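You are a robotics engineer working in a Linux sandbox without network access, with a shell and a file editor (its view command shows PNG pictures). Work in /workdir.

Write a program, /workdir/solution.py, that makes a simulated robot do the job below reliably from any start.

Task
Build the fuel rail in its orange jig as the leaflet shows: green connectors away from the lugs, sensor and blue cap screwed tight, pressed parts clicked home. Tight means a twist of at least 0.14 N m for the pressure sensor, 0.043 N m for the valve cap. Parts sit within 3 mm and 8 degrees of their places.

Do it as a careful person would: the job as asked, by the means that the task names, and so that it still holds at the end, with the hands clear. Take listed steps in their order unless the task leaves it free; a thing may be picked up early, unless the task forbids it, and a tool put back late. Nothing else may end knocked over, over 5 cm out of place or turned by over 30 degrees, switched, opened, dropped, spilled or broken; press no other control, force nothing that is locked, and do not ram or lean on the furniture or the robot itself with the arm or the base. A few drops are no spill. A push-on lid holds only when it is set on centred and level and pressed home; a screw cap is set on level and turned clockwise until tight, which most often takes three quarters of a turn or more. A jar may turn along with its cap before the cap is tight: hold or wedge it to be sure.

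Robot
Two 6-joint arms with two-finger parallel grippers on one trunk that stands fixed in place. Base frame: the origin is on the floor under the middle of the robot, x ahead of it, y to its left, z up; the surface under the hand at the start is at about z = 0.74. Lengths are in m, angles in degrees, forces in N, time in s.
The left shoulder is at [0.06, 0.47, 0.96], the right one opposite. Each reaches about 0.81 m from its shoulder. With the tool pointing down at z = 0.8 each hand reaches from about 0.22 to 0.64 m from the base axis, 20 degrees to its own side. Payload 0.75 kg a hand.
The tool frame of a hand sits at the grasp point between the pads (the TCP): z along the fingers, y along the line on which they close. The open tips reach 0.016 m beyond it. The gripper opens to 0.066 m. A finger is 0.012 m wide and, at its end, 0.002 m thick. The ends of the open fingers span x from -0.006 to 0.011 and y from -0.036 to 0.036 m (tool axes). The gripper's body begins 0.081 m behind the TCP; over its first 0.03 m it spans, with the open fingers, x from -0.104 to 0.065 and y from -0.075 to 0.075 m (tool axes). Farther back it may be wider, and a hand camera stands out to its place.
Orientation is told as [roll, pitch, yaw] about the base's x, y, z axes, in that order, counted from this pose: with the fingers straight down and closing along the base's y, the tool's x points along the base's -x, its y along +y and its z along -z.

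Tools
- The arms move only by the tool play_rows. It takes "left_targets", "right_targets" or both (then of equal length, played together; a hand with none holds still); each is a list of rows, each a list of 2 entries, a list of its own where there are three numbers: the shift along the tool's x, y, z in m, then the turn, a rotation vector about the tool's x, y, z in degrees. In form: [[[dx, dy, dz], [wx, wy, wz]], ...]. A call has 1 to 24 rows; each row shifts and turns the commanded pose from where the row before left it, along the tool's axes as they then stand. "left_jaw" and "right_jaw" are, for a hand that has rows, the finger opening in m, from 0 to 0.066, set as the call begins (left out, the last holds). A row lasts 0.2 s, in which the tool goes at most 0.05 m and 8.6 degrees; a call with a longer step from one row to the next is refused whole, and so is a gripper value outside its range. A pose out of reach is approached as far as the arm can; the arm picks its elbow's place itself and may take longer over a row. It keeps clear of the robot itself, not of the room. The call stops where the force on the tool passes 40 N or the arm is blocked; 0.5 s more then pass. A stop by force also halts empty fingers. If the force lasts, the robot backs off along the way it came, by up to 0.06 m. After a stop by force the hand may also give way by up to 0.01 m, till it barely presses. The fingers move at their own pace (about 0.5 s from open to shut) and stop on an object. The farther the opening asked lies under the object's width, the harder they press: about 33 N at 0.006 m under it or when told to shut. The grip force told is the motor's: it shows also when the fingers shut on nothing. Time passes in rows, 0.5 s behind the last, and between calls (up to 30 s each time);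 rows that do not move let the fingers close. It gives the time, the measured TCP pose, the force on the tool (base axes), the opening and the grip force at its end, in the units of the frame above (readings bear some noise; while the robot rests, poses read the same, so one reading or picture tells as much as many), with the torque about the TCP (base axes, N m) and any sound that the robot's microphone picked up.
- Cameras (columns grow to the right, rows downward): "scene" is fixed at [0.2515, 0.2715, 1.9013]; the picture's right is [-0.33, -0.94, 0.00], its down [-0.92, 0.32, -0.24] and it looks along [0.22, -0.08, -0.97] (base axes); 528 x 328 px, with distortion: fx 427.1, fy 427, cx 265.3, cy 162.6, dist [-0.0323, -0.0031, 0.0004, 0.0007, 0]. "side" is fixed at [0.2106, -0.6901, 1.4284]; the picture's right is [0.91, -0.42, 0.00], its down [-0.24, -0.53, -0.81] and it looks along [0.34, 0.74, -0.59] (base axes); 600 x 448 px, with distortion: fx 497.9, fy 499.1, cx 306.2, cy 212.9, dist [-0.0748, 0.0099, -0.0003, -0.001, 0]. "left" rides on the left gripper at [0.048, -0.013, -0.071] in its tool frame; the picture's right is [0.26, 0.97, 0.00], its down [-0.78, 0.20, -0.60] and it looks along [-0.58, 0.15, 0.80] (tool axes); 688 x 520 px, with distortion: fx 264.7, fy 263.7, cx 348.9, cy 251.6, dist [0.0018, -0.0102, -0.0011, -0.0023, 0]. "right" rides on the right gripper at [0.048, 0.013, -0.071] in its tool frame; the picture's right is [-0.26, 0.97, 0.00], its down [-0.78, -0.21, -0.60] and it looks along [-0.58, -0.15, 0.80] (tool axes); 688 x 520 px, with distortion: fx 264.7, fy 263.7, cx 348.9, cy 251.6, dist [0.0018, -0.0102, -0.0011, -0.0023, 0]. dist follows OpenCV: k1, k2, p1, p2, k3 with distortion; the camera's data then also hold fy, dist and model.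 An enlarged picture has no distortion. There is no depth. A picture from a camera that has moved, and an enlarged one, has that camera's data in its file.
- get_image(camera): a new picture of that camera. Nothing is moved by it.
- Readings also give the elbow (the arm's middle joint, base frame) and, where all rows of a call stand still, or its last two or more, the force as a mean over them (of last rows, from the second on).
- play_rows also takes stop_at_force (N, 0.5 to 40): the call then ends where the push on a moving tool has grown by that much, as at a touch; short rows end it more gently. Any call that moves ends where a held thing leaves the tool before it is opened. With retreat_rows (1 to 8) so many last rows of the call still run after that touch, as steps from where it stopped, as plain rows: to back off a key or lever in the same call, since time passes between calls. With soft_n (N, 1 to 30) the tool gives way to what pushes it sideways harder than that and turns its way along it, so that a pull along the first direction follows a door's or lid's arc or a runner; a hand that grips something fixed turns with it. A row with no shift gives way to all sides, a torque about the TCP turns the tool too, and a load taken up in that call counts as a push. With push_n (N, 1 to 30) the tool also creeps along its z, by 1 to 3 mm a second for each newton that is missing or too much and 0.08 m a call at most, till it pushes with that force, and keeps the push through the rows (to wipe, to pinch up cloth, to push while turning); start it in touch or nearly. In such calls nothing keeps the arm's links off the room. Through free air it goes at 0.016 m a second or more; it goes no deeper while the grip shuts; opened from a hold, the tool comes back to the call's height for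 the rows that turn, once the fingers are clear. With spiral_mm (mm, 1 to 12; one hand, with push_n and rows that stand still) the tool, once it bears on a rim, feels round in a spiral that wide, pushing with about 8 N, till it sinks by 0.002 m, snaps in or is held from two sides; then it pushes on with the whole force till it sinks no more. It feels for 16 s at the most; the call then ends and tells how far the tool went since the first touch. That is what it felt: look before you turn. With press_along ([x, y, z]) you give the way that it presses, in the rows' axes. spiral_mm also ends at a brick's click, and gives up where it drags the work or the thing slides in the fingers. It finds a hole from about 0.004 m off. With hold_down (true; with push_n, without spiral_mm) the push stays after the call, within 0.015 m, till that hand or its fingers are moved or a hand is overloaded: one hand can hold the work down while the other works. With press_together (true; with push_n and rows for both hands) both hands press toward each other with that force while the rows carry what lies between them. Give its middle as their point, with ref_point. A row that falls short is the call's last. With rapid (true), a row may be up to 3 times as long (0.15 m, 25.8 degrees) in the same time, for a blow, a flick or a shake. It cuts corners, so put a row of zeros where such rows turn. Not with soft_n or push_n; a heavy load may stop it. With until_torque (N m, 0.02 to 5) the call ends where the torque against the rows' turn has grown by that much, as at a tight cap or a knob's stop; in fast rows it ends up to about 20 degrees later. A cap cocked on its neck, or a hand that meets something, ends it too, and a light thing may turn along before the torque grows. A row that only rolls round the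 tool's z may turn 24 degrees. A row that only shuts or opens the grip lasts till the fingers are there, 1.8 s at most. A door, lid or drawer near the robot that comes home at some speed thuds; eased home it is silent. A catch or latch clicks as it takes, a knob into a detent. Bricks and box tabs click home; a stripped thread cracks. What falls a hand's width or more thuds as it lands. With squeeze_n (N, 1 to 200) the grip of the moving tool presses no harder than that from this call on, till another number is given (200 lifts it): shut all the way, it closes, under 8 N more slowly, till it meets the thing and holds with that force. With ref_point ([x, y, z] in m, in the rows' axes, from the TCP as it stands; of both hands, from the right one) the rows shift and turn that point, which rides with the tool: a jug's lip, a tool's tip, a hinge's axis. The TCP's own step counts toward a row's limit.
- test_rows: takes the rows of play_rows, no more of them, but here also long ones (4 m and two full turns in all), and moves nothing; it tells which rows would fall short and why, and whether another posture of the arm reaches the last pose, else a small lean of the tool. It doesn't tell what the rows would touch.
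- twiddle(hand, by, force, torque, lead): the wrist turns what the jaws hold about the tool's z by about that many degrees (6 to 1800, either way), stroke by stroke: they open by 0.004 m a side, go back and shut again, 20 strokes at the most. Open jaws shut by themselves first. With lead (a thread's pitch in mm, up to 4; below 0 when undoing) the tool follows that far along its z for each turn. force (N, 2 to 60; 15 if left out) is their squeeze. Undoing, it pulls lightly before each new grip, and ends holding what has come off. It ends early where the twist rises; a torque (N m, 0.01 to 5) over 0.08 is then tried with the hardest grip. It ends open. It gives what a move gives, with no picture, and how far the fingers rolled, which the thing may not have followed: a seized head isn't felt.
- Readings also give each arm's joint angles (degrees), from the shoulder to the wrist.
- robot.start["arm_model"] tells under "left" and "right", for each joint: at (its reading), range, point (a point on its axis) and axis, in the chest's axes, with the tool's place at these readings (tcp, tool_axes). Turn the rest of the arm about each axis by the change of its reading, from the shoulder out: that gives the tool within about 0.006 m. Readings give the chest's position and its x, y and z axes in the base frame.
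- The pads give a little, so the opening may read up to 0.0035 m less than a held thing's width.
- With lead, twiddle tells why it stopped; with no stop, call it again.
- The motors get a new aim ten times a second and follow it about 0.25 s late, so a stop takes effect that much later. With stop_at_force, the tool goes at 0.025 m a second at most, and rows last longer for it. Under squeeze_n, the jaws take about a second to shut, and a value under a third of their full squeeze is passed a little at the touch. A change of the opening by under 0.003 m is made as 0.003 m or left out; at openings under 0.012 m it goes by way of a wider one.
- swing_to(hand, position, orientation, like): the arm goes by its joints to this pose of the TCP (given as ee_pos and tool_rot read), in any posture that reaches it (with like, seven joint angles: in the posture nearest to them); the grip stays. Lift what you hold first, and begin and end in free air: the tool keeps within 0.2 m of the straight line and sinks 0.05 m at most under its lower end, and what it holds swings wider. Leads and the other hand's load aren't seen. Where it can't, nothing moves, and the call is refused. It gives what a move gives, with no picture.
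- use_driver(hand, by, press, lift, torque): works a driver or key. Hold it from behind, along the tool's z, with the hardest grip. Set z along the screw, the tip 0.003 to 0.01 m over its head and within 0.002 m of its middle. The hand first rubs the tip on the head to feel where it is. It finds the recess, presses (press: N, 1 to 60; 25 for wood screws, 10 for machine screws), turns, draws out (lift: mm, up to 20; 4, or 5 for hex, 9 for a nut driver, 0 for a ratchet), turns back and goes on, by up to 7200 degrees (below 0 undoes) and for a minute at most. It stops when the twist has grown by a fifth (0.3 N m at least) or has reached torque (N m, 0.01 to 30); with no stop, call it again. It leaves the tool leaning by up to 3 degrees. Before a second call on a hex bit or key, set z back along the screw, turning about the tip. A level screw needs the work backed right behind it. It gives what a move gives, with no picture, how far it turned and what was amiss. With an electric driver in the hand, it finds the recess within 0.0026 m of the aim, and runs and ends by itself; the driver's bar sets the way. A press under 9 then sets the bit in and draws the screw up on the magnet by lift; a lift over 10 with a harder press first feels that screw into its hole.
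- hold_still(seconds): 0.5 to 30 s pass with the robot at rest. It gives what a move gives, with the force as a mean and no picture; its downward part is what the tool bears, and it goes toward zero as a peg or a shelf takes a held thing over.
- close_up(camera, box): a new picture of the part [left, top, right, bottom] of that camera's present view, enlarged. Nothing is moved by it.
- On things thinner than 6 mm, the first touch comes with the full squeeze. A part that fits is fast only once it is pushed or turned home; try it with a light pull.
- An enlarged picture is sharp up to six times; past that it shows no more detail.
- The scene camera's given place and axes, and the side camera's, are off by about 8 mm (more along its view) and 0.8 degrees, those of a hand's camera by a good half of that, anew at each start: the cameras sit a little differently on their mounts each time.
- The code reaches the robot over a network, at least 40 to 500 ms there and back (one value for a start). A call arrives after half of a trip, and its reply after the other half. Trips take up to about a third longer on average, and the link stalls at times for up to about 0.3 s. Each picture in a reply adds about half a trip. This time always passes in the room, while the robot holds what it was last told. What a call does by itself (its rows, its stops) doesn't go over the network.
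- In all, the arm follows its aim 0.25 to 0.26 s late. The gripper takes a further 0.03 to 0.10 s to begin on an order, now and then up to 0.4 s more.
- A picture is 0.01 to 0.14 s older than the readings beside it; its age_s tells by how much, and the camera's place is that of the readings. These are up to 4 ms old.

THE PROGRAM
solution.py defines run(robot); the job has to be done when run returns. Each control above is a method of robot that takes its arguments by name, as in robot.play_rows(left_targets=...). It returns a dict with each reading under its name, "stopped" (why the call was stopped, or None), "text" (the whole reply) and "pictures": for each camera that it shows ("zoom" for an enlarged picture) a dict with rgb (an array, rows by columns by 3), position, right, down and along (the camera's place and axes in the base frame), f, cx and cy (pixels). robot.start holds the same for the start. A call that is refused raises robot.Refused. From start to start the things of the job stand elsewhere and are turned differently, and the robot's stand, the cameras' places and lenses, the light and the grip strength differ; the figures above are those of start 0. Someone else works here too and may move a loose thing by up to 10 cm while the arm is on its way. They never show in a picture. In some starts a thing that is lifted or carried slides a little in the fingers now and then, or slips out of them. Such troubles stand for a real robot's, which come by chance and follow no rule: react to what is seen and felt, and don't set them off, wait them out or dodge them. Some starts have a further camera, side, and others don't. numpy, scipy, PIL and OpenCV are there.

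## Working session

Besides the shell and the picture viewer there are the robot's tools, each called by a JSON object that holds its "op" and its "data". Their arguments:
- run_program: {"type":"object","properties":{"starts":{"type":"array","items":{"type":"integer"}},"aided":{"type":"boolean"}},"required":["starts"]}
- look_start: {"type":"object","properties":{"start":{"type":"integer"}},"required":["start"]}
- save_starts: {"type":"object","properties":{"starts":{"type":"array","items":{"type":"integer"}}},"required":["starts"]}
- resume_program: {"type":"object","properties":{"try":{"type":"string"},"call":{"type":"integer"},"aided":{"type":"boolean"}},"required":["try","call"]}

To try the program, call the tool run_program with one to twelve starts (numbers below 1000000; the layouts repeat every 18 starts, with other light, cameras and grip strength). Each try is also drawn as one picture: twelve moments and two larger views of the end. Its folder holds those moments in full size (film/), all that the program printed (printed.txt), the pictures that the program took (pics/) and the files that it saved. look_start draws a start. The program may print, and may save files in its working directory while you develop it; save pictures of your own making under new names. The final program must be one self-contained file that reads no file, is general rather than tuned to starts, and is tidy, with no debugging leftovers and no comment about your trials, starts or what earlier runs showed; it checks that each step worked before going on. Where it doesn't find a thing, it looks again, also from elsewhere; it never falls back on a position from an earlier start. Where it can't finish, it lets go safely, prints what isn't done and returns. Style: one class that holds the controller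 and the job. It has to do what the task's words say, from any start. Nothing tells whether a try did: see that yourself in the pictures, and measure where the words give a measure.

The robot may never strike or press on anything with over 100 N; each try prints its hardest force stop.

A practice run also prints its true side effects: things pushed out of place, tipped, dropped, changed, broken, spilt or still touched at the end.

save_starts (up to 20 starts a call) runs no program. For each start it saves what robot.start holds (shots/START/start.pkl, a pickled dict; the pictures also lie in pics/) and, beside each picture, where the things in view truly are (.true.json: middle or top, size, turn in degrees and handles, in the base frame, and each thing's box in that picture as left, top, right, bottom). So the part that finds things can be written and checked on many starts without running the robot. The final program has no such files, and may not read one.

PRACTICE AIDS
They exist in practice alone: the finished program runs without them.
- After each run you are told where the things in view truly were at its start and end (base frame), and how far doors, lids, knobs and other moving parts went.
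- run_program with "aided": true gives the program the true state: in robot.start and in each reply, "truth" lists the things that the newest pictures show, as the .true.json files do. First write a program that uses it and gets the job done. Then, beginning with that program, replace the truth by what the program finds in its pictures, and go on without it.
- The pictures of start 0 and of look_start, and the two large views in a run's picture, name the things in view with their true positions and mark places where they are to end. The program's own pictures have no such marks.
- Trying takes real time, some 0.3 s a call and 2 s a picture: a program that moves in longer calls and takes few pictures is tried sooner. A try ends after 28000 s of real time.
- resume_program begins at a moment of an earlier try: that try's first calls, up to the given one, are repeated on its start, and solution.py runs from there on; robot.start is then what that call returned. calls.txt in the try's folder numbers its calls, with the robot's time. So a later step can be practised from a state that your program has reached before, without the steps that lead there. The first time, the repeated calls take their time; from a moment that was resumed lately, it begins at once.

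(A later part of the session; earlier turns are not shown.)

```bash
cd /workdir && cat src/c_vision.py src/e_setup.py
```

```text
# ---------------------------------------------------------------- seeing

PAINT_HUES = np.array([0, 0, 0, 40, 29, 60, 83, 75, 174, 238]) * DEG
PAINT_DEPTHS = np.array([1, 1, 1, 0.98, 1.25, 1.16, 1.3, 0.78, 0.75, 0.76])


def project(view, points):
    """Pixels of points that are given in the camera's frame."""
    return points[..., :2] / np.maximum(points[..., 2:], 2.0) * view.focal + view.centre


def rays(view, pixels):
    """The directions in the world that these pixels look along."""
    flat = (np.asarray(pixels) - view.centre) / view.focal
    return np.concatenate([flat, np.ones_like(flat[..., :1])], -1) @ view.pose[:3, :3].T


def on_level(view, pixels, height):
    """Where these pixels' rays meet a level."""
    way, eye = rays(view, pixels), view.pose[:3, 3]
    return eye + way * ((height - eye[2]) / np.minimum(way[..., 2:], -1e-3))


def fill(image, pixels, value):
    corners = cv2.convexHull(np.clip(pixels * 8, -1e6, 1e6).round().astype(np.int32))
    cv2.fillConvexPoly(image, corners, value, shift=3)


def in_sight(view, points):
    """The pixels of points given in the camera's frame, and whether these are in the picture and past the fingers."""
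    pixels = project(view, points)
    whole = np.clip(pixels.round(), 0, np.array(view.masked.shape[::-1]) - 1).astype(int)
    return pixels, (points[..., 2] > 20) & (view.masked[whole[..., 1], whole[..., 0]] == 0)


def tones_of(rgb, grey):
    """Log brightness and two log colour ratios, all zero for the table's grey."""
    logs = cv2.log(cv2.GaussianBlur(rgb.astype(np.float32), (0, 0), 0.8) * np.float32(128 / grey) + 8)
    mix = np.float32([[1 / 3, 1 / 3, 1 / 3, -np.log(136)], [1, -1, 0, 0], [0.5, 0.5, -1, 0]])
    return cv2.transform(logs, mix)


def likeness(tones, paint, width=12 * DEG):
    """How well tones agree with a paint, from 0 to 1."""
    light, a, b = np.moveaxis(tones, -1, 0)
    depth = np.hypot(a, b) + 1e-6
    agreement = (a * np.cos(PAINT_HUES[paint]) + b * np.sin(PAINT_HUES[paint])) / depth
    coloured = np.exp((agreement - 1) / width ** 2) * np.clip(depth / PAINT_DEPTHS[paint] / 0.3 - 1, 0, 1)
    plain = np.clip((0.5 - depth) / 0.2, 0, 1)
    return np.where(paint > BLACK, coloured, np.where(paint == BLACK, plain * np.clip(-light / 0.3 - 0.7, 0, 1), plain))


def edges(view, shape, pose, blockers=()):
    """The edges of a drawing that the picture can show, where the (drawing, pose) blockers let it."""
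    to_camera = inverse(view.pose) @ pose
    eye = inverse(to_camera)[:3, 3]
    rows = outline(shape, eye)
    rows = rows[in_sight(view, carried(to_camera, rows[:, :3]))[1]]
    rows = rows[~hidden(shape, rows[:, :3] + 0.25 * rows[:, 9:12], eye)]
    for other, other_pose in blockers:
        to_other = inverse(other_pose) @ pose
        points, other_eye = carried(to_other, rows[:, :3] + 0.8 * unit(eye - rows[:, :3])), carried(to_other, eye)
        near = np.linalg.norm(np.cross(other.middle - other_eye, unit(points - other_eye)), axis=1) < other.radius
        if near.any():
            near[near] = hidden(other, points[near], other_eye)
            rows = rows[~near]
    return rows


def trace(view, rows, pose):
    """Pixels of edge rows, the way across each, and how fast it moves that way with the drawing's pose."""
    to_camera = inverse(view.pose) @ pose
    rotation, points = to_camera[:3, :3], carried(to_camera, rows[:, :3])
    pixels = project(view, points)
    along = unit(project(view, points + 0.05 * rows[:, 3:6] @ rotation.T) - pixels)
    across = along[:, ::-1] * [1, -1]
    way = ((project(view, points + 0.05 * rows[:, 6:9] @ rotation.T) - pixels) * across).sum(1)
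    across *= np.where(way < 0, -1, 1)[:, None]
    pull = np.c_[across, -(across * points[:, :2]).sum(1) / points[:, 2]] * (view.focal / points[:, 2:]) @ rotation
    return pixels, across, np.c_[pull, np.cross(rows[:, :3], pull)]


def misses(view, rows, pixels, across, width):
    """How far the picture's edge lies from each drawn one, and how sure it is that there is one."""
    steps = np.arange(-int(3 * width) - 5, int(3 * width) + 6)
    profile = 0
    for aside in (-2, 0, 2):
        at = pixels[:, None] + across[:, None] * steps[:, None] + aside * across[:, None, ::-1] * [1, -1]
        profile = profile + cv2.remap(view.tones, at.astype(np.float32), None, cv2.INTER_LINEAR,
                                      borderMode=cv2.BORDER_REPLICATE) / 3
    tints = np.exp(profile[..., :1] * 0.5) * profile * [0, 0.7, 0.7] + np.exp(profile[..., :1] * 0.5) * [2, 0, 0]
    slope = np.linalg.norm(tints[:, 2:] - tints[:, :-2], axis=2)[:, 1:-1] / 2
    before, here, after = slope[:, :-2], slope[:, 1:-1], slope[:, 2:]
    peak = (here >= before) & (here > after)
    offsets = steps[3:-3] + np.where(peak, 0.5 * (before - after) / np.minimum(before - 2 * here + after, -1e-9), 0)
    inner, outer = rows[:, 12:13].astype(int), rows[:, 13:14].astype(int)
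    beyond = np.where(outer == BACKDROP, 1 - 0.8 * (inner > BLACK) * likeness(profile[:, 6:], inner),
                      0.1 + 0.9 * likeness(profile[:, 6:], outer))
    darker = np.where((inner == BLACK) & (outer == BACKDROP) & (profile[:, :-6, 0] > profile[:, 6:, 0]), 0.3, 1)
    strength = peak * here ** 2 / (here ** 2 + 0.018 ** 2) * (0.1 + 0.9 * likeness(profile[:, :-6], inner))
    weights = strength * beyond * darker * np.exp(-0.5 * (offsets / width) ** 2)
    total = weights.sum(1)
    return (weights * offsets).sum(1) / (total + 1e-9), total / (total + 0.15)


def refine(views, shape, pose, doubt, widths=(3, 2, 1.5, 1, 1), blockers=(), expected=None):
    """Moves a drawing onto its edges in the views; `doubt` is the covariance of the expected pose at its middle."""
    expected = pose if expected is None else expected
    to_middle = adjoint(shift(*-shape.middle))
    belief = to_middle.T @ np.linalg.inv(doubt) @ to_middle
    seen, evidence, support = [], np.zeros((6, 6)), [np.zeros(1)]
    for k, width in enumerate(widths):
        if k % 3 == 0:
            seen = [(view, edges(view, shape, pose, blockers)) for view in views]
            seen = [(view, rows) for view, rows in seen if len(rows) > 5]
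        evidence, pull, support = np.zeros((6, 6)), belief @ difference(pose, expected), [np.zeros(1)]
        for view, rows in seen:
            pixels, across, slopes = trace(view, rows, pose)
            offsets, sure = misses(view, rows, pixels, across, width)
            weighted = slopes.T * sure / (2 * width) ** 2
            evidence += weighted @ slopes
            pull += weighted @ offsets
            support.append(sure[rows[:, 12] != rows[:, 13]])
        pose = pose @ nudge(np.linalg.solve(evidence + belief, pull))
    support, stray = np.concatenate(support), difference(pose, expected)
    return Record(pose=pose, score=support.mean(), count=len(support), evidence=evidence,
                  stray=np.sqrt(stray @ belief @ stray))


def edge_distances(tones):
    """For eight directions, each pixel's distance to the nearest edge that is crossed in that direction."""
    gx, gy = cv2.Sobel(tones, -1, 1, 0), cv2.Sobel(tones, -1, 0, 1)
    best = ((gx * gx + gy * gy) * np.float32([1, 0.4, 0.4])).argmax(2)[..., None]
    gx, gy = np.take_along_axis(gx, best, 2)[..., 0], np.take_along_axis(gy, best, 2)[..., 0]
    lines = cv2.Canny((gx * 1000).astype(np.int16), (gy * 1000).astype(np.int16), 110, 180, L2gradient=True) > 0
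    direction = np.arctan2(gy, gx) * 8 / np.pi
    return np.float16([np.minimum(cv2.distanceTransform(np.uint8(~(lines & (abs((direction - k + 4) % 8 - 4) < 0.9))),
                                                        cv2.DIST_L2, 3), 99) for k in range(8)])


def direction_bins(across):
    return np.round(np.arctan2(across[:, 1], across[:, 0]) * 8 / np.pi).astype(int) % 8


def search(view, shape, pose, doubt, rng, blockers=()):
    """Finds a drawing that may lie many pixels off, by breeding the poses whose outline comes nearest to edges."""
    rows = edges(view, shape, pose, blockers)
    rows = rows[rows[:, 12] != rows[:, 13]]
    rows = rows[::max(1, len(rows) // 150)]
    if len(rows) < 20:
        return pose
    if not hasattr(view, 'distances'):
        view.distances = edge_distances(view.tones)
    pixels, across, _ = trace(view, rows, pose)
    root = adjoint(shift(*shape.middle)) @ np.linalg.cholesky(doubt)
    slopes = np.stack([project(view, carried(inverse(view.pose) @ pose @ nudge(1e-3 * step), rows[:, :3])) - pixels
                       for step in root.T]) * 1e3
    reach = max(np.sqrt((slopes ** 2).sum((0, 2)).mean()), 4.0)
    bins, last = direction_bins(across), np.array(view.masked.shape[::-1]) - 1
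    trials = rng.normal(size=(2000, 6))
    for cap in np.geomspace(min(reach, 25), 3, 3 + int(2 * np.log2(reach / 3))):
        at = np.clip(pixels + np.tensordot(trials, slopes, 1) + 0.5, 0, last).astype(int)
        cost = np.minimum(view.distances[bins, at[..., 1], at[..., 0]], cap).mean(1) / cap
        best = trials[np.argsort(cost + 0.002 * (trials ** 2).sum(1))[:40]]
        trials = np.vstack([best, best[rng.integers(0, 20, 500)] +
                            0.6 * rng.multivariate_normal(np.zeros(6), np.cov(best.T), 500)])
    return pose @ nudge(root @ trials[0])


def plan_view(view, image, height, corner, size, cell):
    """A picture redrawn from above as if all of it lay at one height, and which cells it shows."""
    x, y = np.meshgrid(corner[0] + cell * np.arange(size[0]), corner[1] + cell * np.arange(size[1]))
    points = carried(inverse(view.pose), np.stack([x, y, np.full(x.shape, height)], -1))
    pixels, shown = in_sight(view, points)
    return cv2.remap(image, pixels.astype(np.float32), None, cv2.INTER_LINEAR), shown


def jig_guess(view):
    """The level pose at which the jig's blocks best cover what is orange in the picture, and how well."""
    cell, half = 4.0, 56
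    corner = view.pose[:2, 3] - 640
    orange = np.float32(likeness(view.tones, ORANGE, 9 * DEG))
    orange, shown = plan_view(view, orange, 22.0, corner, (320, 320), cell)
    orange = cv2.GaussianBlur(np.float32(orange * shown), (0, 0), 1.5)
    best = Record(score=0.0, pose=None)
    for yaw in np.arange(0, 360, 4) * DEG:
        pattern = np.zeros((2 * half + 1, 2 * half + 1), np.float32)
        for box in ORANGE_BLOCKS + [(190, 200, -14, 14), (-200, -190, -14, 14)]:
            fill(pattern, carried(turn('z', yaw), block(*box, 0, 1))[:, :2] / cell + half, 1.0)
        _, score, _, at = cv2.minMaxLoc(cv2.matchTemplate(orange, pattern / pattern.sum(), cv2.TM_CCORR))
        if score > best.score:
            best = Record(score=score, pose=shift(*(corner + (np.array(at) + half) * cell)) @ turn('z', yaw))
    return best


def silhouette(view, things, lowest=-np.inf):
    """The pixels that (drawing, pose) things cover, leaving out their pieces below some height."""
    covered = np.zeros(view.masked.shape, np.uint8)
    for shape, pose in things:
        to_camera = inverse(view.pose) @ pose
        for hull in shape.hulls:
            corners = carried(to_camera, hull)
            if hull[:, 2].max() > lowest and corners[:, 2].min() > 5:
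                fill(covered, project(view, corners), 1)
    return covered


def square(size):
    return np.ones((size, size), np.uint8)


def patches(view, paint, things, pixel_size):
    """Middles and areas of the patches of a paint that known things don't explain; bare metal shows by its edges."""
    known = silhouette(view, things) | silhouette(view, [(FIXTURE, np.eye(4))], 12) | view.masked
    if paint == METAL:
        known = cv2.dilate(known, square(9))
        for pixel in trace(view, edges(view, FIXTURE, np.eye(4)), np.eye(4))[0]:
            cv2.circle(known, pixel.round().astype(int), int(6 / pixel_size), 1, -1)
        lines, doubled = np.float32((view.distances == 0) & (known == 0)), np.arange(8) * np.pi / 4
        weights = np.float32([np.ones(8), np.cos(doubled), np.sin(doubled)])
        total, cos, sin = [cv2.GaussianBlur(layer, (0, 0), 11 / pixel_size) for layer in np.tensordot(weights, lines, 1)]
        rounded = (total - np.hypot(cos, sin)) / pixel_size
        peaks = (rounded == cv2.dilate(rounded, square(int(30 / pixel_size)))) & (rounded > 0.03)
        return [(at[::-1], 2000 * rounded[tuple(at)]) for at in np.argwhere(peaks)]
    marked = np.uint8((likeness(view.tones, paint, 9 * DEG) > 0.5) & (cv2.dilate(known, square(3)) == 0))
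    marked = cv2.morphologyEx(cv2.morphologyEx(marked, cv2.MORPH_CLOSE, square(3)), cv2.MORPH_OPEN, square(3))
    _, _, stats, middles = cv2.connectedComponentsWithStats(marked)
    return list(zip(middles[1:], stats[1:, cv2.CC_STAT_AREA] * pixel_size ** 2))


def resting_turns(kind):
    """The turns in which a part of this kind may be found."""
    step = min(30.0, 500 / DRAWINGS[kind].radius)
    return [turn('z', yaw * DEG) @ turn('y', tilt * DEG) @ turn('z', spin * DEG) for tilt, spin in MARKS[kind][3]
            for yaw in (np.arange(0, 360, step) if tilt % 180 or kind == 'rail' else [0])]


def slide(view, shape, pose, reach):
    """Shifts a drawing across the picture to where its outline is nearest to edges; gives the misfit too."""
    depth = carried(inverse(view.pose) @ pose, shape.middle)[2]
    rows = edges(view, shape, pose)
    rows = rows[rows[:, 12] != rows[:, 13]]
    rows = rows[::max(1, len(rows) // 100)]
    if len(rows) < 15:
        return 1.0, pose
    pixels, across, _ = trace(view, rows, pose)
    scale, steps = view.focal / depth, np.arange(-reach, reach + 0.1, 1.0)
    offsets = np.stack(np.meshgrid(steps, steps), -1).reshape(-1, 2)
    at = np.clip(pixels + scale * offsets[:, None] + 0.5, 0, np.array(view.masked.shape[::-1]) - 1).astype(int)
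    misfit = np.minimum(view.distances[direction_bins(across), at[..., 1], at[..., 0]] / (2.5 * scale), 1).mean(1)
    middle = carried(pose, shape.middle)
    moved = on_level(view, project(view, carried(inverse(view.pose), middle)) + scale * offsets[misfit.argmin()],
                     middle[2])
    return misfit.min(), shift(*(moved - middle)) @ pose


def agreement(views, shape, pose, blockers):
    """The share of a drawing's outline that the views bear out, and how many whole views of it they amount to."""
    shares, weights = [0.0], [1e-6]
    for view in views:
        rows = edges(view, shape, pose, blockers)
        rows = rows[rows[:, 12] != rows[:, 13]]
        if len(rows) > 10:
            pixels, across, _ = trace(view, rows, pose)
            column, row = pixels.round().astype(int).T
            near = np.clip(2.5 - view.distances[direction_bins(across), row, column], 0, 1)
            shares.append((misses(view, rows, pixels, across, 1.0)[1] * (0.3 + 0.7 * near)).mean())
            weights.append(showing(view, shape, pose))
    return np.average(shares, weights=weights), sum(weights)


def showing(view, shape, pose):
    """How much of a drawing is in a view."""
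    return in_sight(view, carried(inverse(view.pose) @ pose, shape.corners))[1].mean()

    # ------------------------------------------------------------ getting ready

    def find_jig(self, arm):
        """Looks along the bench for the jig, and makes its frame that of the work."""
        for x, y, yaw in ((450, 0, 0), (450, 150, 0), (400, -100, 30), (520, 100, -30), (350, 300, 0)):
            turned_hand = self.base @ turn('z', yaw * DEG) @ turn('y', -8 * DEG) @ frame(FINGERS_DOWN, 0)
            spot = carried(self.base, (x, -y * arm.side, TABLE_HEIGHT))
            pose = self.facing(arm, spot, 330, turned_hand)
            self.travel(arm, pose)
            view = self.picture(arm)
            guess = jig_guess(view)
            if guess.score < 0.2:
                continue
            before, self.base = self.base, inverse(guess.pose) @ self.base
            if not self.fixed:
                if self.sight_jig(view, scatter((12, 12, 10), (3, 3, 2.5))):
                    self.fixed = [(FIXTURE, np.eye(4))]
                    return True
            else:
                view.pose = inverse(guess.pose) @ view.pose
                found = self.sight_jig(view, scatter((12, 12, 10), (3, 3, 2.5)))
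                if found:
                    self.base = before
                    self.calibrate(arm, 4)
                    return True
            self.base = before
        return False

    def study_jig(self, arm, count):
        """Looks at the jig from the poses that teach most about the arm's errors."""
        for _ in range(2 * count):
            if len(arm.sightings) >= count:
                break
            yaw, heading = self.rng.uniform(-np.pi, np.pi, (2, 300))
            turns = turn('z', heading) @ turn('x', self.rng.uniform(0, 45, 300) * DEG) @ turn('z', yaw)
            spots = np.c_[self.rng.uniform(-230, 230, 300), np.zeros((300, 2))]
            poses = self.facing(arm, spots, 230, turns @ frame(FINGERS_DOWN, 0))
            q, reached = self.joints(arm, poses)
            reached &= (self.headroom(poses, self.riders(arm), 40) > 60) & (abs(q[:, 3]) < 100 * DEG)
            gains = []
            for option in q[reached][:50]:
                slopes = self.camera_slopes(arm, option)[1]
                gain = np.linalg.slogdet(slopes @ arm.doubt @ slopes.T + POSE_NOISE)[1]
                gains.append(gain - 0.5 * abs(option - arm.q).max())
            self.travel(arm, poses[reached][np.argmax(gains)])
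            self.sight_jig(self.picture(arm))

    def get_ready(self):
        self.lenses = {name: Record(focal=shot['f'], centre=np.array([shot['cx'], shot['cy']]))
                       for name, shot in self.reading['pictures'].items()}
        for arm in self.arms:
            self.anchor(arm)
        for arm in self.arms:
            self.travel(arm, self.base @ frame(FINGERS_DOWN, (330, -330 * arm.side, TABLE_HEIGHT + 230)))
            self.find_camera(arm)
            self.grip(arm, OPEN)
            if not self.find_jig(arm):
                return False
            behind = carried(self.base, block(inverse(self.base)[0, 3] + 170, 1300, -900, 900, 0, 1))
            fill(self.barred, behind[:, :2] - MAP_CORNER, 255)
            self.maps = {}
            self.study_jig(arm, 8)
        return True
```

```bash
cd /workdir && cat src/f_find.py src/g_handle.py dev/harness.py dev/exp4.py
```

```text
    # ------------------------------------------------------------ finding the parts

    def ground(self, point):
        """The height of what a loose part at this point rests on: the table or the plate of the jig."""
        return 8.0 if abs(point[0]) < 215 and abs(point[1] - 9) < 49 else 0.3

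    def map_clutter(self, views):
        """Bars the back of the bench where no view shows it bare; the leaflet there leans away from its foot."""
        cell, size = 4.0, (200, 400)
        to_base, corner = inverse(self.base @ shift(z=TABLE_HEIGHT)), np.array([200.0, -800.0])
        bare = np.zeros(size[::-1], bool)
        for view in views:
            light, a, b = np.moveaxis(view.tones, -1, 0)
            odd = ((light > 0.25) | (np.hypot(a, b) > 0.25)) & (silhouette(view, self.fixed) == 0)
            seen_from = Record(**{**vars(view), 'pose': to_base @ view.pose})
            odd, shown = plan_view(seen_from, np.float32(odd), 0.0, corner, size, cell)
            odd = cv2.morphologyEx(np.uint8(shown & (odd > 0.5)), cv2.MORPH_CLOSE, square(5)) | ~shown
            bare |= shown & (cv2.morphologyEx(odd, cv2.MORPH_OPEN, square(9)) == 0)
        x = corner[0] + cell * np.arange(size[0])
        barred = np.maximum.accumulate((~bare & (x > to_base[0, 3] + 170)) | (x > 810), axis=1)
        heights = np.uint8(np.minimum(barred * (15 + 2 * cell * np.cumsum(barred, axis=1)), 255))
        to_map = shift(*-MAP_CORNER) @ inverse(to_base) @ shift(*corner) @ np.diag([cell, cell, 1, 1])
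        self.barred = cv2.warpAffine(heights, to_map[:2, [0, 1, 3]], MAP_SIZE[::-1], flags=cv2.INTER_NEAREST,
                                     borderMode=cv2.BORDER_REPLICATE)
        self.maps = {}

    def in_the_open(self, point):
        column, row = (point[:2] - MAP_CORNER).astype(int)
        return bool(self.on_bench(point)) and self.barred[row, column] == 0

    def guesses(self, kind, view, pixel):
        """The least misfit, and the likeliest poses, of a resting part whose mark is at this pixel."""
        shape, mark = DRAWINGS[kind], MARKS[kind][1]
        slid = []
        for pose in resting_turns(kind):
            lowest, anchor = carried(pose, shape.corners)[:, 2].min(), carried(pose, mark)
            spot = on_level(view, pixel, anchor[2] - lowest)
            spot = on_level(view, pixel, anchor[2] - lowest + self.ground(spot))
            slid.append(slide(view, shape, shift(*(spot - anchor)) @ pose, 6))
        misfits, poses = zip(*sorted(slid, key=lambda guess: guess[0]))
        standing = [pose for pose in poses[3:] if abs(pose[2, 2]) > 0.99 and kind != 'rail']
        return misfits[0] + 0.4 * (1 - showing(view, shape, poses[0])), list(poses[:3]) + standing

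    def recognise(self, kind, view, guesses, views):
        """The best fit, in all the views, that grows from guesses made in one of them."""
        shape, best, blockers = DRAWINGS[kind], Record(merit=0.0), self.fixed + self.blockers()
        for guess in guesses:
            doubt = self.rest_doubt(guess, 3)
            pose = refine([view], shape, guess, doubt, (3, 2, 1.5), self.fixed).pose
            others = [other for other in views if showing(other, shape, pose) > 0.2]
            fit = refine(others, shape, pose, doubt, (4, 3, 2, 1.5, 1, 1), self.fixed, guess)
            share, count = agreement(others, shape, fit.pose, blockers)
            fit.merit = share * min(1, 0.55 + 0.3 * count) - 0.01 * fit.stray
            best = max(best, fit, key=lambda option: option.merit)
        return best

    @staticmethod
    def rest_doubt(pose, height):
        """How far a resting part may be from a guess: one that stands is level, one that lies may lean."""
        standing = abs(pose[2, 2]) > 0.99
        doubt = scatter((3, 3, 0.3), (0.3, 0.3, 5)) if standing else scatter((3, 3, height), 7)
        to_part = adjoint(frame(pose[:3, :3].T, 0))
        return to_part @ doubt @ to_part.T

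    def candidates(self, kind, views):
        """The patches in the views that may be a part of this kind, the best first."""
        paint, _, least, _ = MARKS[kind]
        found, screened = [], []
        for view in views:
            size = min(np.linalg.norm(on_level(view, PICTURE / 2, 10.0) - view.pose[:3, 3]) / view.focal, 2.0)
            found += [Record(view=view, pixel=pixel, spot=on_level(view, pixel, 12.0), size=min(area / least, 4))
                      for pixel, area in patches(view, paint, self.blockers(), size) if least < area < 12 * least]
        for patch in sorted(found, key=lambda option: -option.size * self.rng.uniform(1, 1.1)):
            near = [other.misfit for other in screened if np.linalg.norm(other.spot - patch.spot) < 15]
            if len(near) < 3 and min(near, default=1) > 0.3 and len(screened) < 100 and self.in_the_open(patch.spot):
                patch.misfit, patch.guesses = self.guesses(kind, patch.view, patch.pixel)
                screened.append(patch)
        return sorted([patch for patch in screened if patch.misfit < 0.8], key=lambda option: option.misfit)

    def find_parts(self, views):
        """Gives the parts whose places aren't known the best fits in these views."""
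        def take(fit, least):
            if lost and fit.merit > least:
                middle = carried(fit.pose, DRAWINGS[kind].middle)
                if all(np.linalg.norm(carried(pose, shape.middle) - middle) > 8 for shape, pose in self.blockers()):
                    lost.pop().pose = fit.pose

        for view in views:
            view.distances = edge_distances(view.tones)
        for kind in MARKS:
            lost, fits = [part for part in self.parts if part.kind == kind and part.pose is None], []
            for patch in self.candidates(kind, views) if lost else []:
                column, row = np.int32(patch.pixel)
                if lost and len(fits) < 16 and not silhouette(patch.view, self.blockers())[row, column]:
                    fits.append(self.recognise(kind, patch.view, patch.guesses, views))
                    take(fits[-1], SURE)
            for doubtful in sorted(fits, key=lambda option: -option.merit):
                take(doubtful, LIKELY)

    def scan(self, around=None, reach=2000.0):
        """Views that show the bench, or the part of it round a point, twice over."""
        grid = np.meshgrid(np.arange(240, 790, 20), np.arange(-670, 680, 20), TABLE_HEIGHT)
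        cells = carried(self.base, np.stack(grid, -1).reshape(-1, 3))
        wanted = 2.0 * (np.linalg.norm(cells - (0 if around is None else around), axis=1) < reach)
        nearest = np.argmin([np.linalg.norm(cells - self.shoulder(arm), axis=1) for arm in self.arms], axis=0)
        views = []
        for k, arm in enumerate(self.arms):
            for _ in range(8):
                own = np.flatnonzero((nearest == k) & (wanted > 0))
                if (wanted[own] ** 2).sum() < min(60, reach / 5) or arm.held:
                    break
                lean, heading, yaw = self.rng.uniform((0, -np.pi, -np.pi), (35 * DEG, np.pi, np.pi), (500, 3)).T
                turns = turn('z', heading) @ turn('x', lean) @ turn('z', yaw) @ frame(FINGERS_DOWN, 0)
                poses = self.facing(arm, cells[self.rng.choice(own, 500)], 340, turns, -0.25)
                q, usable = self.joints(arm, poses)
                usable &= (self.headroom(poses, self.riders(arm), 30) > 30) & (abs(q[:, 3]) < 90 * DEG)
                cameras = poses[usable] @ arm.camera
                sight = cells - cameras[:, None, :3, 3]
                pixels = project(self.lenses[arm.name], sight @ cameras[:, :3, :3])
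                shown = (abs(pixels - (344, 128)) < (325, 112)).all(-1) & (unit(sight)[..., 2] < -0.72)
                gains = shown @ (wanted ** 2 * np.where(nearest == k, 1, 0.5)) / (4 + abs(q[usable] - arm.q).max(1))
                self.travel(arm, poses[usable][gains.argmax()])
                wanted = np.maximum(wanted - shown[gains.argmax()], 0)
                views += [self.picture(arm, zoom=1.8, middle=(x, 0)) for x in (0, PICTURE[0])]
        return views

    def survey(self, around=None, reach=2000.0):
        views = self.scan(around, reach)
        for view in views:
            self.sight_jig(view)
        if around is None:
            self.map_clutter(views)
        self.find_parts(views)

    def follow(self, view, shape, pose, doubt, blockers):
        """The fit of a drawing that is expected near a pose; it is searched for more widely if it isn't there."""
        view.distances = edge_distances(view.tones)
        best, scale = Record(merit=-1.0), view.focal / np.linalg.norm(carried(pose, shape.middle) - view.pose[:3, 3])
        for spread in (0, 2, 12):
            start = search(view, shape, pose, doubt * spread, self.rng, blockers) if spread else pose
            fit = refine([view], shape, start, doubt * max(spread / 2, 1), (0.8 * scale, 0.5 * scale, 3, 2, 1.5, 1.5),
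                         blockers, pose)
            fit.merit = agreement([view], shape, fit.pose, blockers)[0] - 0.003 * spread
            best = max(best, fit, key=lambda option: option.merit)
            if best.merit > 0.62:
                break
        return best

    def framing(self, part, pose, margin):
        """Points that frame a part, or the middle of a long one, with a margin."""
        corners = part.drawing.corners
        low, high = np.maximum(corners.min(0), -80) - margin, np.minimum(corners.max(0), 80) + margin
        return carried(pose, block(*np.c_[low, high].ravel()))

    def examine(self, arm, part):
        """Mends a resting part's pose from a close view; tells whether it was there."""
        view = self.picture(arm, self.framing(part, part.pose, 8), 3)
        fit = self.follow(view, part.drawing, part.pose, self.rest_doubt(part.pose, 0.8),
                          self.fixed + self.blockers(part))
        if fit.merit > LIKELY:
            part.pose = fit.pose
        return fit.merit > LIKELY

    def examine_held(self, arm, view):
        """Mends the pose of the part in the hand; tells whether it was seen."""
        part, tool = arm.held, view.pose @ inverse(arm.camera)
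        to_middle = adjoint(shift(*-part.drawing.middle) @ inverse(part.in_hand) @ shift(PAD_X, 0, BITES[0][0]))
        doubt = to_middle @ scatter((0.6, 0.3, 1.0), (1.0, 4.0, 2.0)) @ to_middle.T
        fit = self.follow(view, part.drawing, tool @ part.in_hand, doubt, [])
        if fit.merit > LIKELY:
            part.in_hand = inverse(tool) @ fit.pose
        return fit.merit > LIKELY

    # ------------------------------------------------------------ choosing grasps

    def effort(self, arm, poses, openings, but=None):
        """How awkward and how tight tool poses are; infinite where the arm or the hand has no room."""
        lean, (q, usable) = np.pi - slant(poses), self.joints(arm, poses)
        usable &= lean < 52 * DEG
        cost, openings = np.where(usable, 2 * lean + strain(q), np.inf), np.broadcast_to(openings, len(poses))
        for opening in np.unique(openings[usable]):
            rows = usable & (openings == opening)
            for margin, price in ((1, np.inf), (3, 1.5), (6, 0.4)):
                cost[rows] += np.where(self.headroom(poses[rows], fingers(opening), margin, but) < 0.8, price, 0)
            room = self.headroom(poses[rows], HAND_SKIN, 8, but)
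            cost[rows] += np.where(room < 6, np.inf, np.maximum(25 - room, 0) / 25)
        return cost

    def fitting_effort(self, arm, part, seat):
        """For each grasp, the effort of fitting the part with it."""
        grasps = grasps_of(part.kind)
        cost = np.full(len(grasps.poses), np.inf)
        rows = (grasps.ends == TOP) & (abs(grasps.leans) < 41 * DEG)
        cost[rows] = self.effort(arm, seat @ inverse(grasps.poses[rows]), grasps.openings[rows], part)
        cost += grasps.drawbacks + (part.kind != 'rail') * (abs(grasps.leans) / (12 * DEG)) ** 2
        if part.kind not in KEYED:
            best = np.full(len(cost), np.inf)
            np.minimum.at(best, grasps.families, cost)
            cost = best[grasps.families]
        return cost

    def plan_pick(self, part, seat):
        """For each arm and grasp, the effort of picking the part up and of all that has to follow."""
        grasps, costs = grasps_of(part.kind), []
        fitting = [self.fitting_effort(arm, part, seat) if seat is not None else 0 * grasps.widths for arm in self.arms]
        stands = part.kind not in LYING
        for arm, own, other in zip(self.arms, fitting, fitting[::-1]):
            handing = np.where((grasps.ends == FOOT) & (abs(grasps.leans) > 55 * DEG), HANDING + other.min(), np.inf)
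            setting = SETTING + np.where(stands & (abs(grasps.leans) < 41 * DEG), 0, HANDING) + np.min(fitting)
            poses = part.pose @ inverse(grasps.poses)
            costs.append(self.effort(arm, poses, grasps.openings, part) + grasps.drawbacks +
                         np.min([own, handing, setting], axis=0))
        return np.array(costs)

    # ------------------------------------------------------------ handling

    def holds(self, arm):
        return arm.held is not None and arm.opening > arm.held.width - 6

    def close_on(self, arm, part, grasp, pose):
        """Shuts the fingers on a part at this pose; tells whether they have it."""
        part.width = grasps_of(part.kind).widths[grasp]
        self.grip(arm, 0.0, squeeze_n=SQUEEZES.get(part.kind, 200))
        planned, seen = grasps_of(part.kind).poses[grasp], inverse(self.pose(arm)) @ pose
        spot = carried(inverse(planned), (PAD_X, 0, BITES[0][0]))
        part.in_hand = shift(*(carried(seen, spot) - carried(planned, spot)) * [1, 0, 1]) @ planned
        return -6 < arm.opening - part.width < 2.5

    def pick(self, part, seat):
        """Picks a part up with the grasp that suits what follows; tells whether it did."""
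        grasps, arm = grasps_of(part.kind), None
        for _ in range(4):
            costs = self.plan_pick(part, seat)
            poses = part.pose @ inverse(grasps.poses)
            if arm:
                swings = np.arccos(np.clip(((poses[:, :3, :3] * self.pose(arm)[:3, :3]).sum((1, 2)) - 1) / 2, -1, 1))
                costs += 0.7
                costs[self.arms.index(arm)] += np.minimum(swings, 0.7) - 0.7
            index, grasp = np.unravel_index(costs.argmin(), costs.shape)
            if np.isinf(costs.min()):
                return False
            if arm is self.arms[index] and swings[grasp] < 0.7:
                break
            arm = self.arms[index]
            arm.jaw = OPEN
            self.travel(arm, poses[grasp] @ shift(z=-50))
            if not self.examine(arm, part):
                part.last, part.pose = part.pose, None
                return False
        arm.jaw, goal = grasps.openings[grasp], poses[grasp]
        above = goal @ shift(z=-30)
        path = self.straight(arm, self.pose(arm), above, 20) + self.straight(arm, above, goal, 6)
        if self.drive(arm, path, exact=True) and self.close_on(arm, part, grasp, part.pose):
            arm.held, part.last, part.pose = part, part.pose, None
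        else:
            self.grip(arm, grasps.openings[grasp])
        self.move(arm, shift(z=30) @ self.pose(arm), 10)
        return self.holds(arm)


# ---------------------------------------------------------------- development harness
import pickle, time, os, traceback, sys
np.set_printoptions(precision=2, suppress=True, linewidth=200)
cv2.setNumThreads(1)
LOG = open('log.txt', 'a')


def note(*a):
    print(*a, file=LOG, flush=True)


class Tap:
    def __init__(self, robot):
        self.inner, self.start, self.Refused, self.n = robot, robot.start, robot.Refused, 0
        self.file = open('tape.pkl', 'wb')
        self.truth = robot.start.get('truth')
        self.clock = 0
        pickle.dump(('start', {}, robot.start), self.file)

    def __getattr__(self, name):
        def go(**k):
            r = getattr(self.inner, name)(**k)
            self.n += 1
            self.clock = r.get('clock', self.clock)
            self.truth = r.get('truth', self.truth)
            slim = dict(r)
            slim['pictures'] = {c: {**p, 'rgb': cv2.imencode('.png', p['rgb'], [cv2.IMWRITE_PNG_COMPRESSION, 1])[1]} for c, p in (r.get('pictures') or {}).items()}
            pickle.dump((name, k, slim), self.file)
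            self.file.flush()
            odd = [l for l in r['text'].split('\n') if not l.startswith(('left', 'right', 'chest', 'clock', 'stops so far'))]
            if name != 'close_up' and odd:
                note('   #%d %s:' % (self.n, name), ' | '.join(odd)[:400])
            return r
        return go


def overlay(view, things, name, gain=1.0):
    t = view.tones
    l = t[..., 0] + np.log(136)
    b = l - 2 * t[..., 2] / 3
    g = l + t[..., 2] / 3 - t[..., 1] / 2
    im = np.clip((np.exp(np.dstack([b, g, g + t[..., 1]])) - 8) * gain, 0, 255).astype(np.uint8).copy()
    cv2.drawContours(im, cv2.findContours(view.masked.copy(), cv2.RETR_LIST, cv2.CHAIN_APPROX_NONE)[0], -1, (255, 0, 255), 1)
    for shape, pose in things:
        rows = edges(view, shape, pose)
        if len(rows):
            px, across, _ = trace(view, rows, pose)
            for p, a in zip(px, across[:, ::-1] * [1.5, -1.5]):
                cv2.line(im, tuple(((p - a) * 16).astype(int)), tuple(((p + a) * 16).astype(int)), (255, 255, 0), 1, cv2.LINE_AA, 4)
    if name:
        cv2.imwrite(name, im)
    return im


class Dev(FuelRailJob):
    def __init__(self, robot):
        super().__init__(robot if type(robot).__name__ != 'Robot' else Tap(robot))

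    def say(self, *a):
        note('#%d t=%.0f cpu=%.0f' % (self.robot.n, self.robot.clock, time.process_time()), *a)

    def checkpoint(self, tag=''):
        state = {k: v for k, v in self.__dict__.items() if k not in ('robot', 'maps', 'barred', 'reading')}
        state['barred'] = cv2.imencode('.png', self.barred)[1]
        pickle.dump(state, open('state%04d.pkl' % self.robot.n, 'wb'))
        self.say('checkpoint', tag)

    @classmethod
    def restore(cls, robot, path):
        self = cls.__new__(cls)
        self.__dict__.update(pickle.load(open(path, 'rb')))
        self.robot, self.maps, self.reading = robot if type(robot).__name__ != 'Robot' else Tap(robot), {}, robot.start
        self.robot.n = int(path[-8:-4])
        self.barred = cv2.imdecode(self.barred, 0)
        return self

    def find_camera(self, arm):
        s = super().find_camera(arm)
        d = difference(arm.told_camera, arm.camera)
        self.say('camera', arm.name, '%.2f' % s, arm.camera[:3, 3] - arm.told_camera[:3, 3], d[3:] / DEG)
        return s

    def sight_jig(self, view, doubt=None):
        before = self.pose(view.arm, view.q) @ view.arm.camera
        ok = super().sight_jig(view, doubt)
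        d = difference(before @ inverse(view.arm.camera), view.pose @ inverse(view.arm.camera))
        self.say('jig', view.arm.name, ok, d[:3], d[3:] / DEG)
        return ok


def run(robot):
    try:
        trial(robot)
    except Exception:
        note(traceback.format_exc())
        print('EXCEPTION', traceback.format_exc()[-300:])


def trial(robot):
    job = Dev.restore(robot, '/workdir/runs/013_start2/state0108.pkl')
    job.parts = [Record(kind=k, drawing=DRAWINGS[k], pose=p, in_hand=None) for k, p in pickle.load(open('/workdir/tmp/parts2.pkl', 'rb'))]
    out, done = [], []
    order = [p for p in job.parts if p.kind != 'rail']
    near = lambda p: int(np.argmin([np.linalg.norm(p.pose[:3, 3] - job.shoulder(a)) for a in job.arms]))
    order.sort(key=lambda p: np.linalg.norm(p.pose[:3, 3] - job.shoulder(job.arms[near(p)])))
    pick = []
    for p in order:
        if sum(q.kind == p.kind for q in pick) < (2 if p.kind == 'injector' else 1):
            pick.append(p)
    pick.sort(key=lambda p: -near(p))
    for p in pick:
        arm = job.arms[near(p)]
        c = carried(p.pose, p.drawing.middle)
        ways = []
        for n in range(6):
            lean, heading, yaw = job.rng.uniform((0, -np.pi, -np.pi), (50 * DEG, np.pi, np.pi), (1500, 3)).T
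            turns = turn('z', heading) @ turn('x', lean) @ turn('z', yaw) @ frame(FINGERS_DOWN, 0)
            poses = job.facing(arm, c, 150, turns, -0.33)
            q, ok = job.joints(arm, poses)
            ok &= (job.headroom(poses, job.riders(arm), 10) > 12) & (abs(q[:, 3]) < 80 * DEG)
            w = unit(c - (poses @ arm.camera)[:, :3, 3])
            gain = np.min([np.linalg.norm(w - u, axis=1) for u in ways], axis=0) if ways else -w[:, 2]
            k = np.argmax(np.where(ok, gain - 0.03 * abs(q - arm.q).max(1), -9))
            ways.append(w[k])
            job.travel(arm, poses[k])
            v = job.picture(arm, carried(p.pose, (p.drawing.corners - p.drawing.middle) * 1.5 + p.drawing.middle), 6)
            out.append((p.kind, p.pose, Record(**{**v.__dict__, 'arm': arm.name, 'tones': v.tones.astype(np.float16)})))
    pickle.dump(out, open('close.pkl', 'wb'))
```

```bash
cd /workdir && ls runs/013_start2 runs/013_start0 tmp pics | head -150; cat tmp/t2.py
```

```text
pics:

runs/013_start0:
calls.txt
film
film.png
log.txt
pics
printed.txt
solution.py
state0058.pkl
state0111.pkl
survey.pkl
tape.pkl

runs/013_start2:
calls.txt
film
film.png
log.txt
pics
printed.txt
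solution.py
state0056.pkl
state0108.pkl
survey.pkl
tape.pkl

tmp:
a.png
an1.py
an2.py
an3.npy
an3.py
an4.py
an5.py
an6.py
b.png
ba.pkl
ba.py
ba2.pkl
ba2.py
ba3.pkl
ba3.py
ba4.pkl
ba4.py
cal1.pkl
cal1.py
cal2.py
col.py
d0.png
d1.png
d13.png
d2.png
d7.png
d9.png
fing.pkl
fing.py
fing2.pkl
fing2.py
fing3.pkl
fing3.py
fing3.txt
h0.png
h1.png
h13.png
h2.png
h7.png
h9.png
log.txt
o1.txt
o2.py
o2.txt
o3.py
ortho.py
ov1.py
parts0.pkl
parts1.pkl
parts13.pkl
parts2.pkl
parts7.pkl
parts9.pkl
r_bus.png
r_rin.png
s0.png
s1.png
s10.png
s13.png
s2.png
s3.png
s4.png
s5.png
s6.png
s7.png
s8.png
s9.png
sc0.png
sc1.png
sc10.png
sc11.png
sc12.png
sc13.png
sc14.png
sc15.png
sc16.png
sc17.png
sc2.png
sc3.png
sc4.png
sc5.png
sc6.png
sc7.png
sc8.png
sc9.png
shape.py
t1.py
t2.py
t3.py
z00.png
z01.png
z02.png
z03.png
z04.png
z05.png
z06.png
z07.png
z08.png
z09.png
z10.png
z11.png
z12.png
z13.png
z14.png
import sys,os,json,time
sys.path.insert(0,'/workdir/dev')
os.chdir('/workdir/tmp')
exec(open('/workdir/dev/job.py').read()+open('/workdir/dev/harness.py').read())
import glob
for d in sys.argv[1:]:
    S=int(d.split('start')[-1])%18
    views,base=pickle.load(open('/workdir/runs/%s/survey.pkl'%d,'rb'))
    for v in views: v.tones=v.tones.astype(np.float32); del v.distances
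    job=FuelRailJob.__new__(FuelRailJob)
    job.base,job.fixed,job.maps,job.rng=base,[(FIXTURE,np.eye(4))],{},np.random.default_rng(0)
    job.parts=[Record(kind=k,drawing=DRAWINGS[k],pose=None) for k,n in (('rail',1),('injector',4),('sensor',1),('ring',4),('nozzle cap',4),('inlet cap',1),('valve cap',1),('bush',2),('damper',1)) for _ in range(n)]
    t=time.process_time()
    job.map_clutter(views)
    orig=job.recognise
    log=[]
    def rec(kind,*a):
        f=orig(kind,*a); log.extend([(kind,f)]*hasattr(f,'pose')); return f
    job.recognise=rec
    og=job.guesses; gl=[]
    def gs(kind,v,px):
        r=og(kind,v,px); gl.append((kind,r[0],on_level(v,px,12.))); return r
    job.guesses=gs
    oc=job.candidates
    def cs(kind,vs):
        r=oc(kind,vs)
        if kind=='damper':
            tiles=[cv2.putText(cv2.getRectSubPix(overlay(c.view,[],None),(120,120),tuple(map(float,c.pixel))),'%.2f %.1f'%(c.misfit,c.size),(2,12),0,.45,(0,255,255)) for c in r[:14]]
            cv2.imwrite('d%d.png'%S,np.hstack(tiles))
        return r
    job.candidates=cs
    job.find_parts(views)
    for k in ('damper',): print('   ',k,sum(g[0]==k for g in gl),[(round(float(g[1]),2),g[2][:2].astype(int).tolist()) for g in sorted(gl,key=lambda g:g[1]) if g[0]==k][:6])
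    print(d,'cpu %.1f'%(time.process_time()-t),len(log),'missing',[p.kind for p in job.parts if p.pose is None])
    truth={}
    for f in glob.glob('/workdir/shots/%d/pics/*.true.json'%S):
        for th in json.load(open(f))['things']: truth[tuple(th['centre'])]=th
    C=np.array(list(truth))*1000
    line=[]
    for p in job.parts:
        if p.pose is None: continue
        c=carried(inverse(base)@p.pose,p.drawing.middle); k=np.linalg.norm(C-c,axis=1).argmin()
        f=[f for _,f in log if f.pose is p.pose][0]
        th=list(truth.values())[k]
        line.append('%s %.2f t=%.0f/%s'%(p.kind[:3],f.merit,slant(p.pose)/DEG,th.get('tilt') if np.linalg.norm(C[k]-c)<30 else '?'))
    print('  '+' | '.join(l for l in line if l[:3] in ('inj','bus','dam','sen')))
    used=[carried(p.pose,p.drawing.middle) for p in job.parts if p.pose is not None]
    print('  false:',[(k[:3],round(float(f.merit),2)) for k,f in log if f.merit>0.25 and min(np.linalg.norm(carried(f.pose,DRAWINGS[k].middle)-u) for u in used)>10])
    tiles=[]
    for p in job.parts:
        if p.pose is None: continue
        vs=sorted(views,key=lambda v:-showing(v,p.drawing,p.pose))[:2]
        for v in vs:
            c=project(v,carried(inverse(v.pose)@p.pose,p.drawing.middle))
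            tiles.append(cv2.getRectSubPix(overlay(v,[(p.drawing,p.pose)],None),(120,120),tuple(map(float,c))))
    tiles+=[tiles[0]*0]*(42-len(tiles))
    cv2.imwrite('s%d.png'%S,np.vstack([np.hstack(tiles[i:i+14]) for i in range(0,42,14)]))
    pickle.dump([(p.kind,p.pose) for p in job.parts],open('parts%d.pkl'%S,'wb'))
    job.heights(np.zeros(3),0)
    cv2.imwrite('h%d.png'%S,cv2.resize(np.uint8(np.sqrt(list(job.maps.values())[-1][0]/255.)*255),None,fx=.4,fy=.4,interpolation=cv2.INTER_AREA))
```

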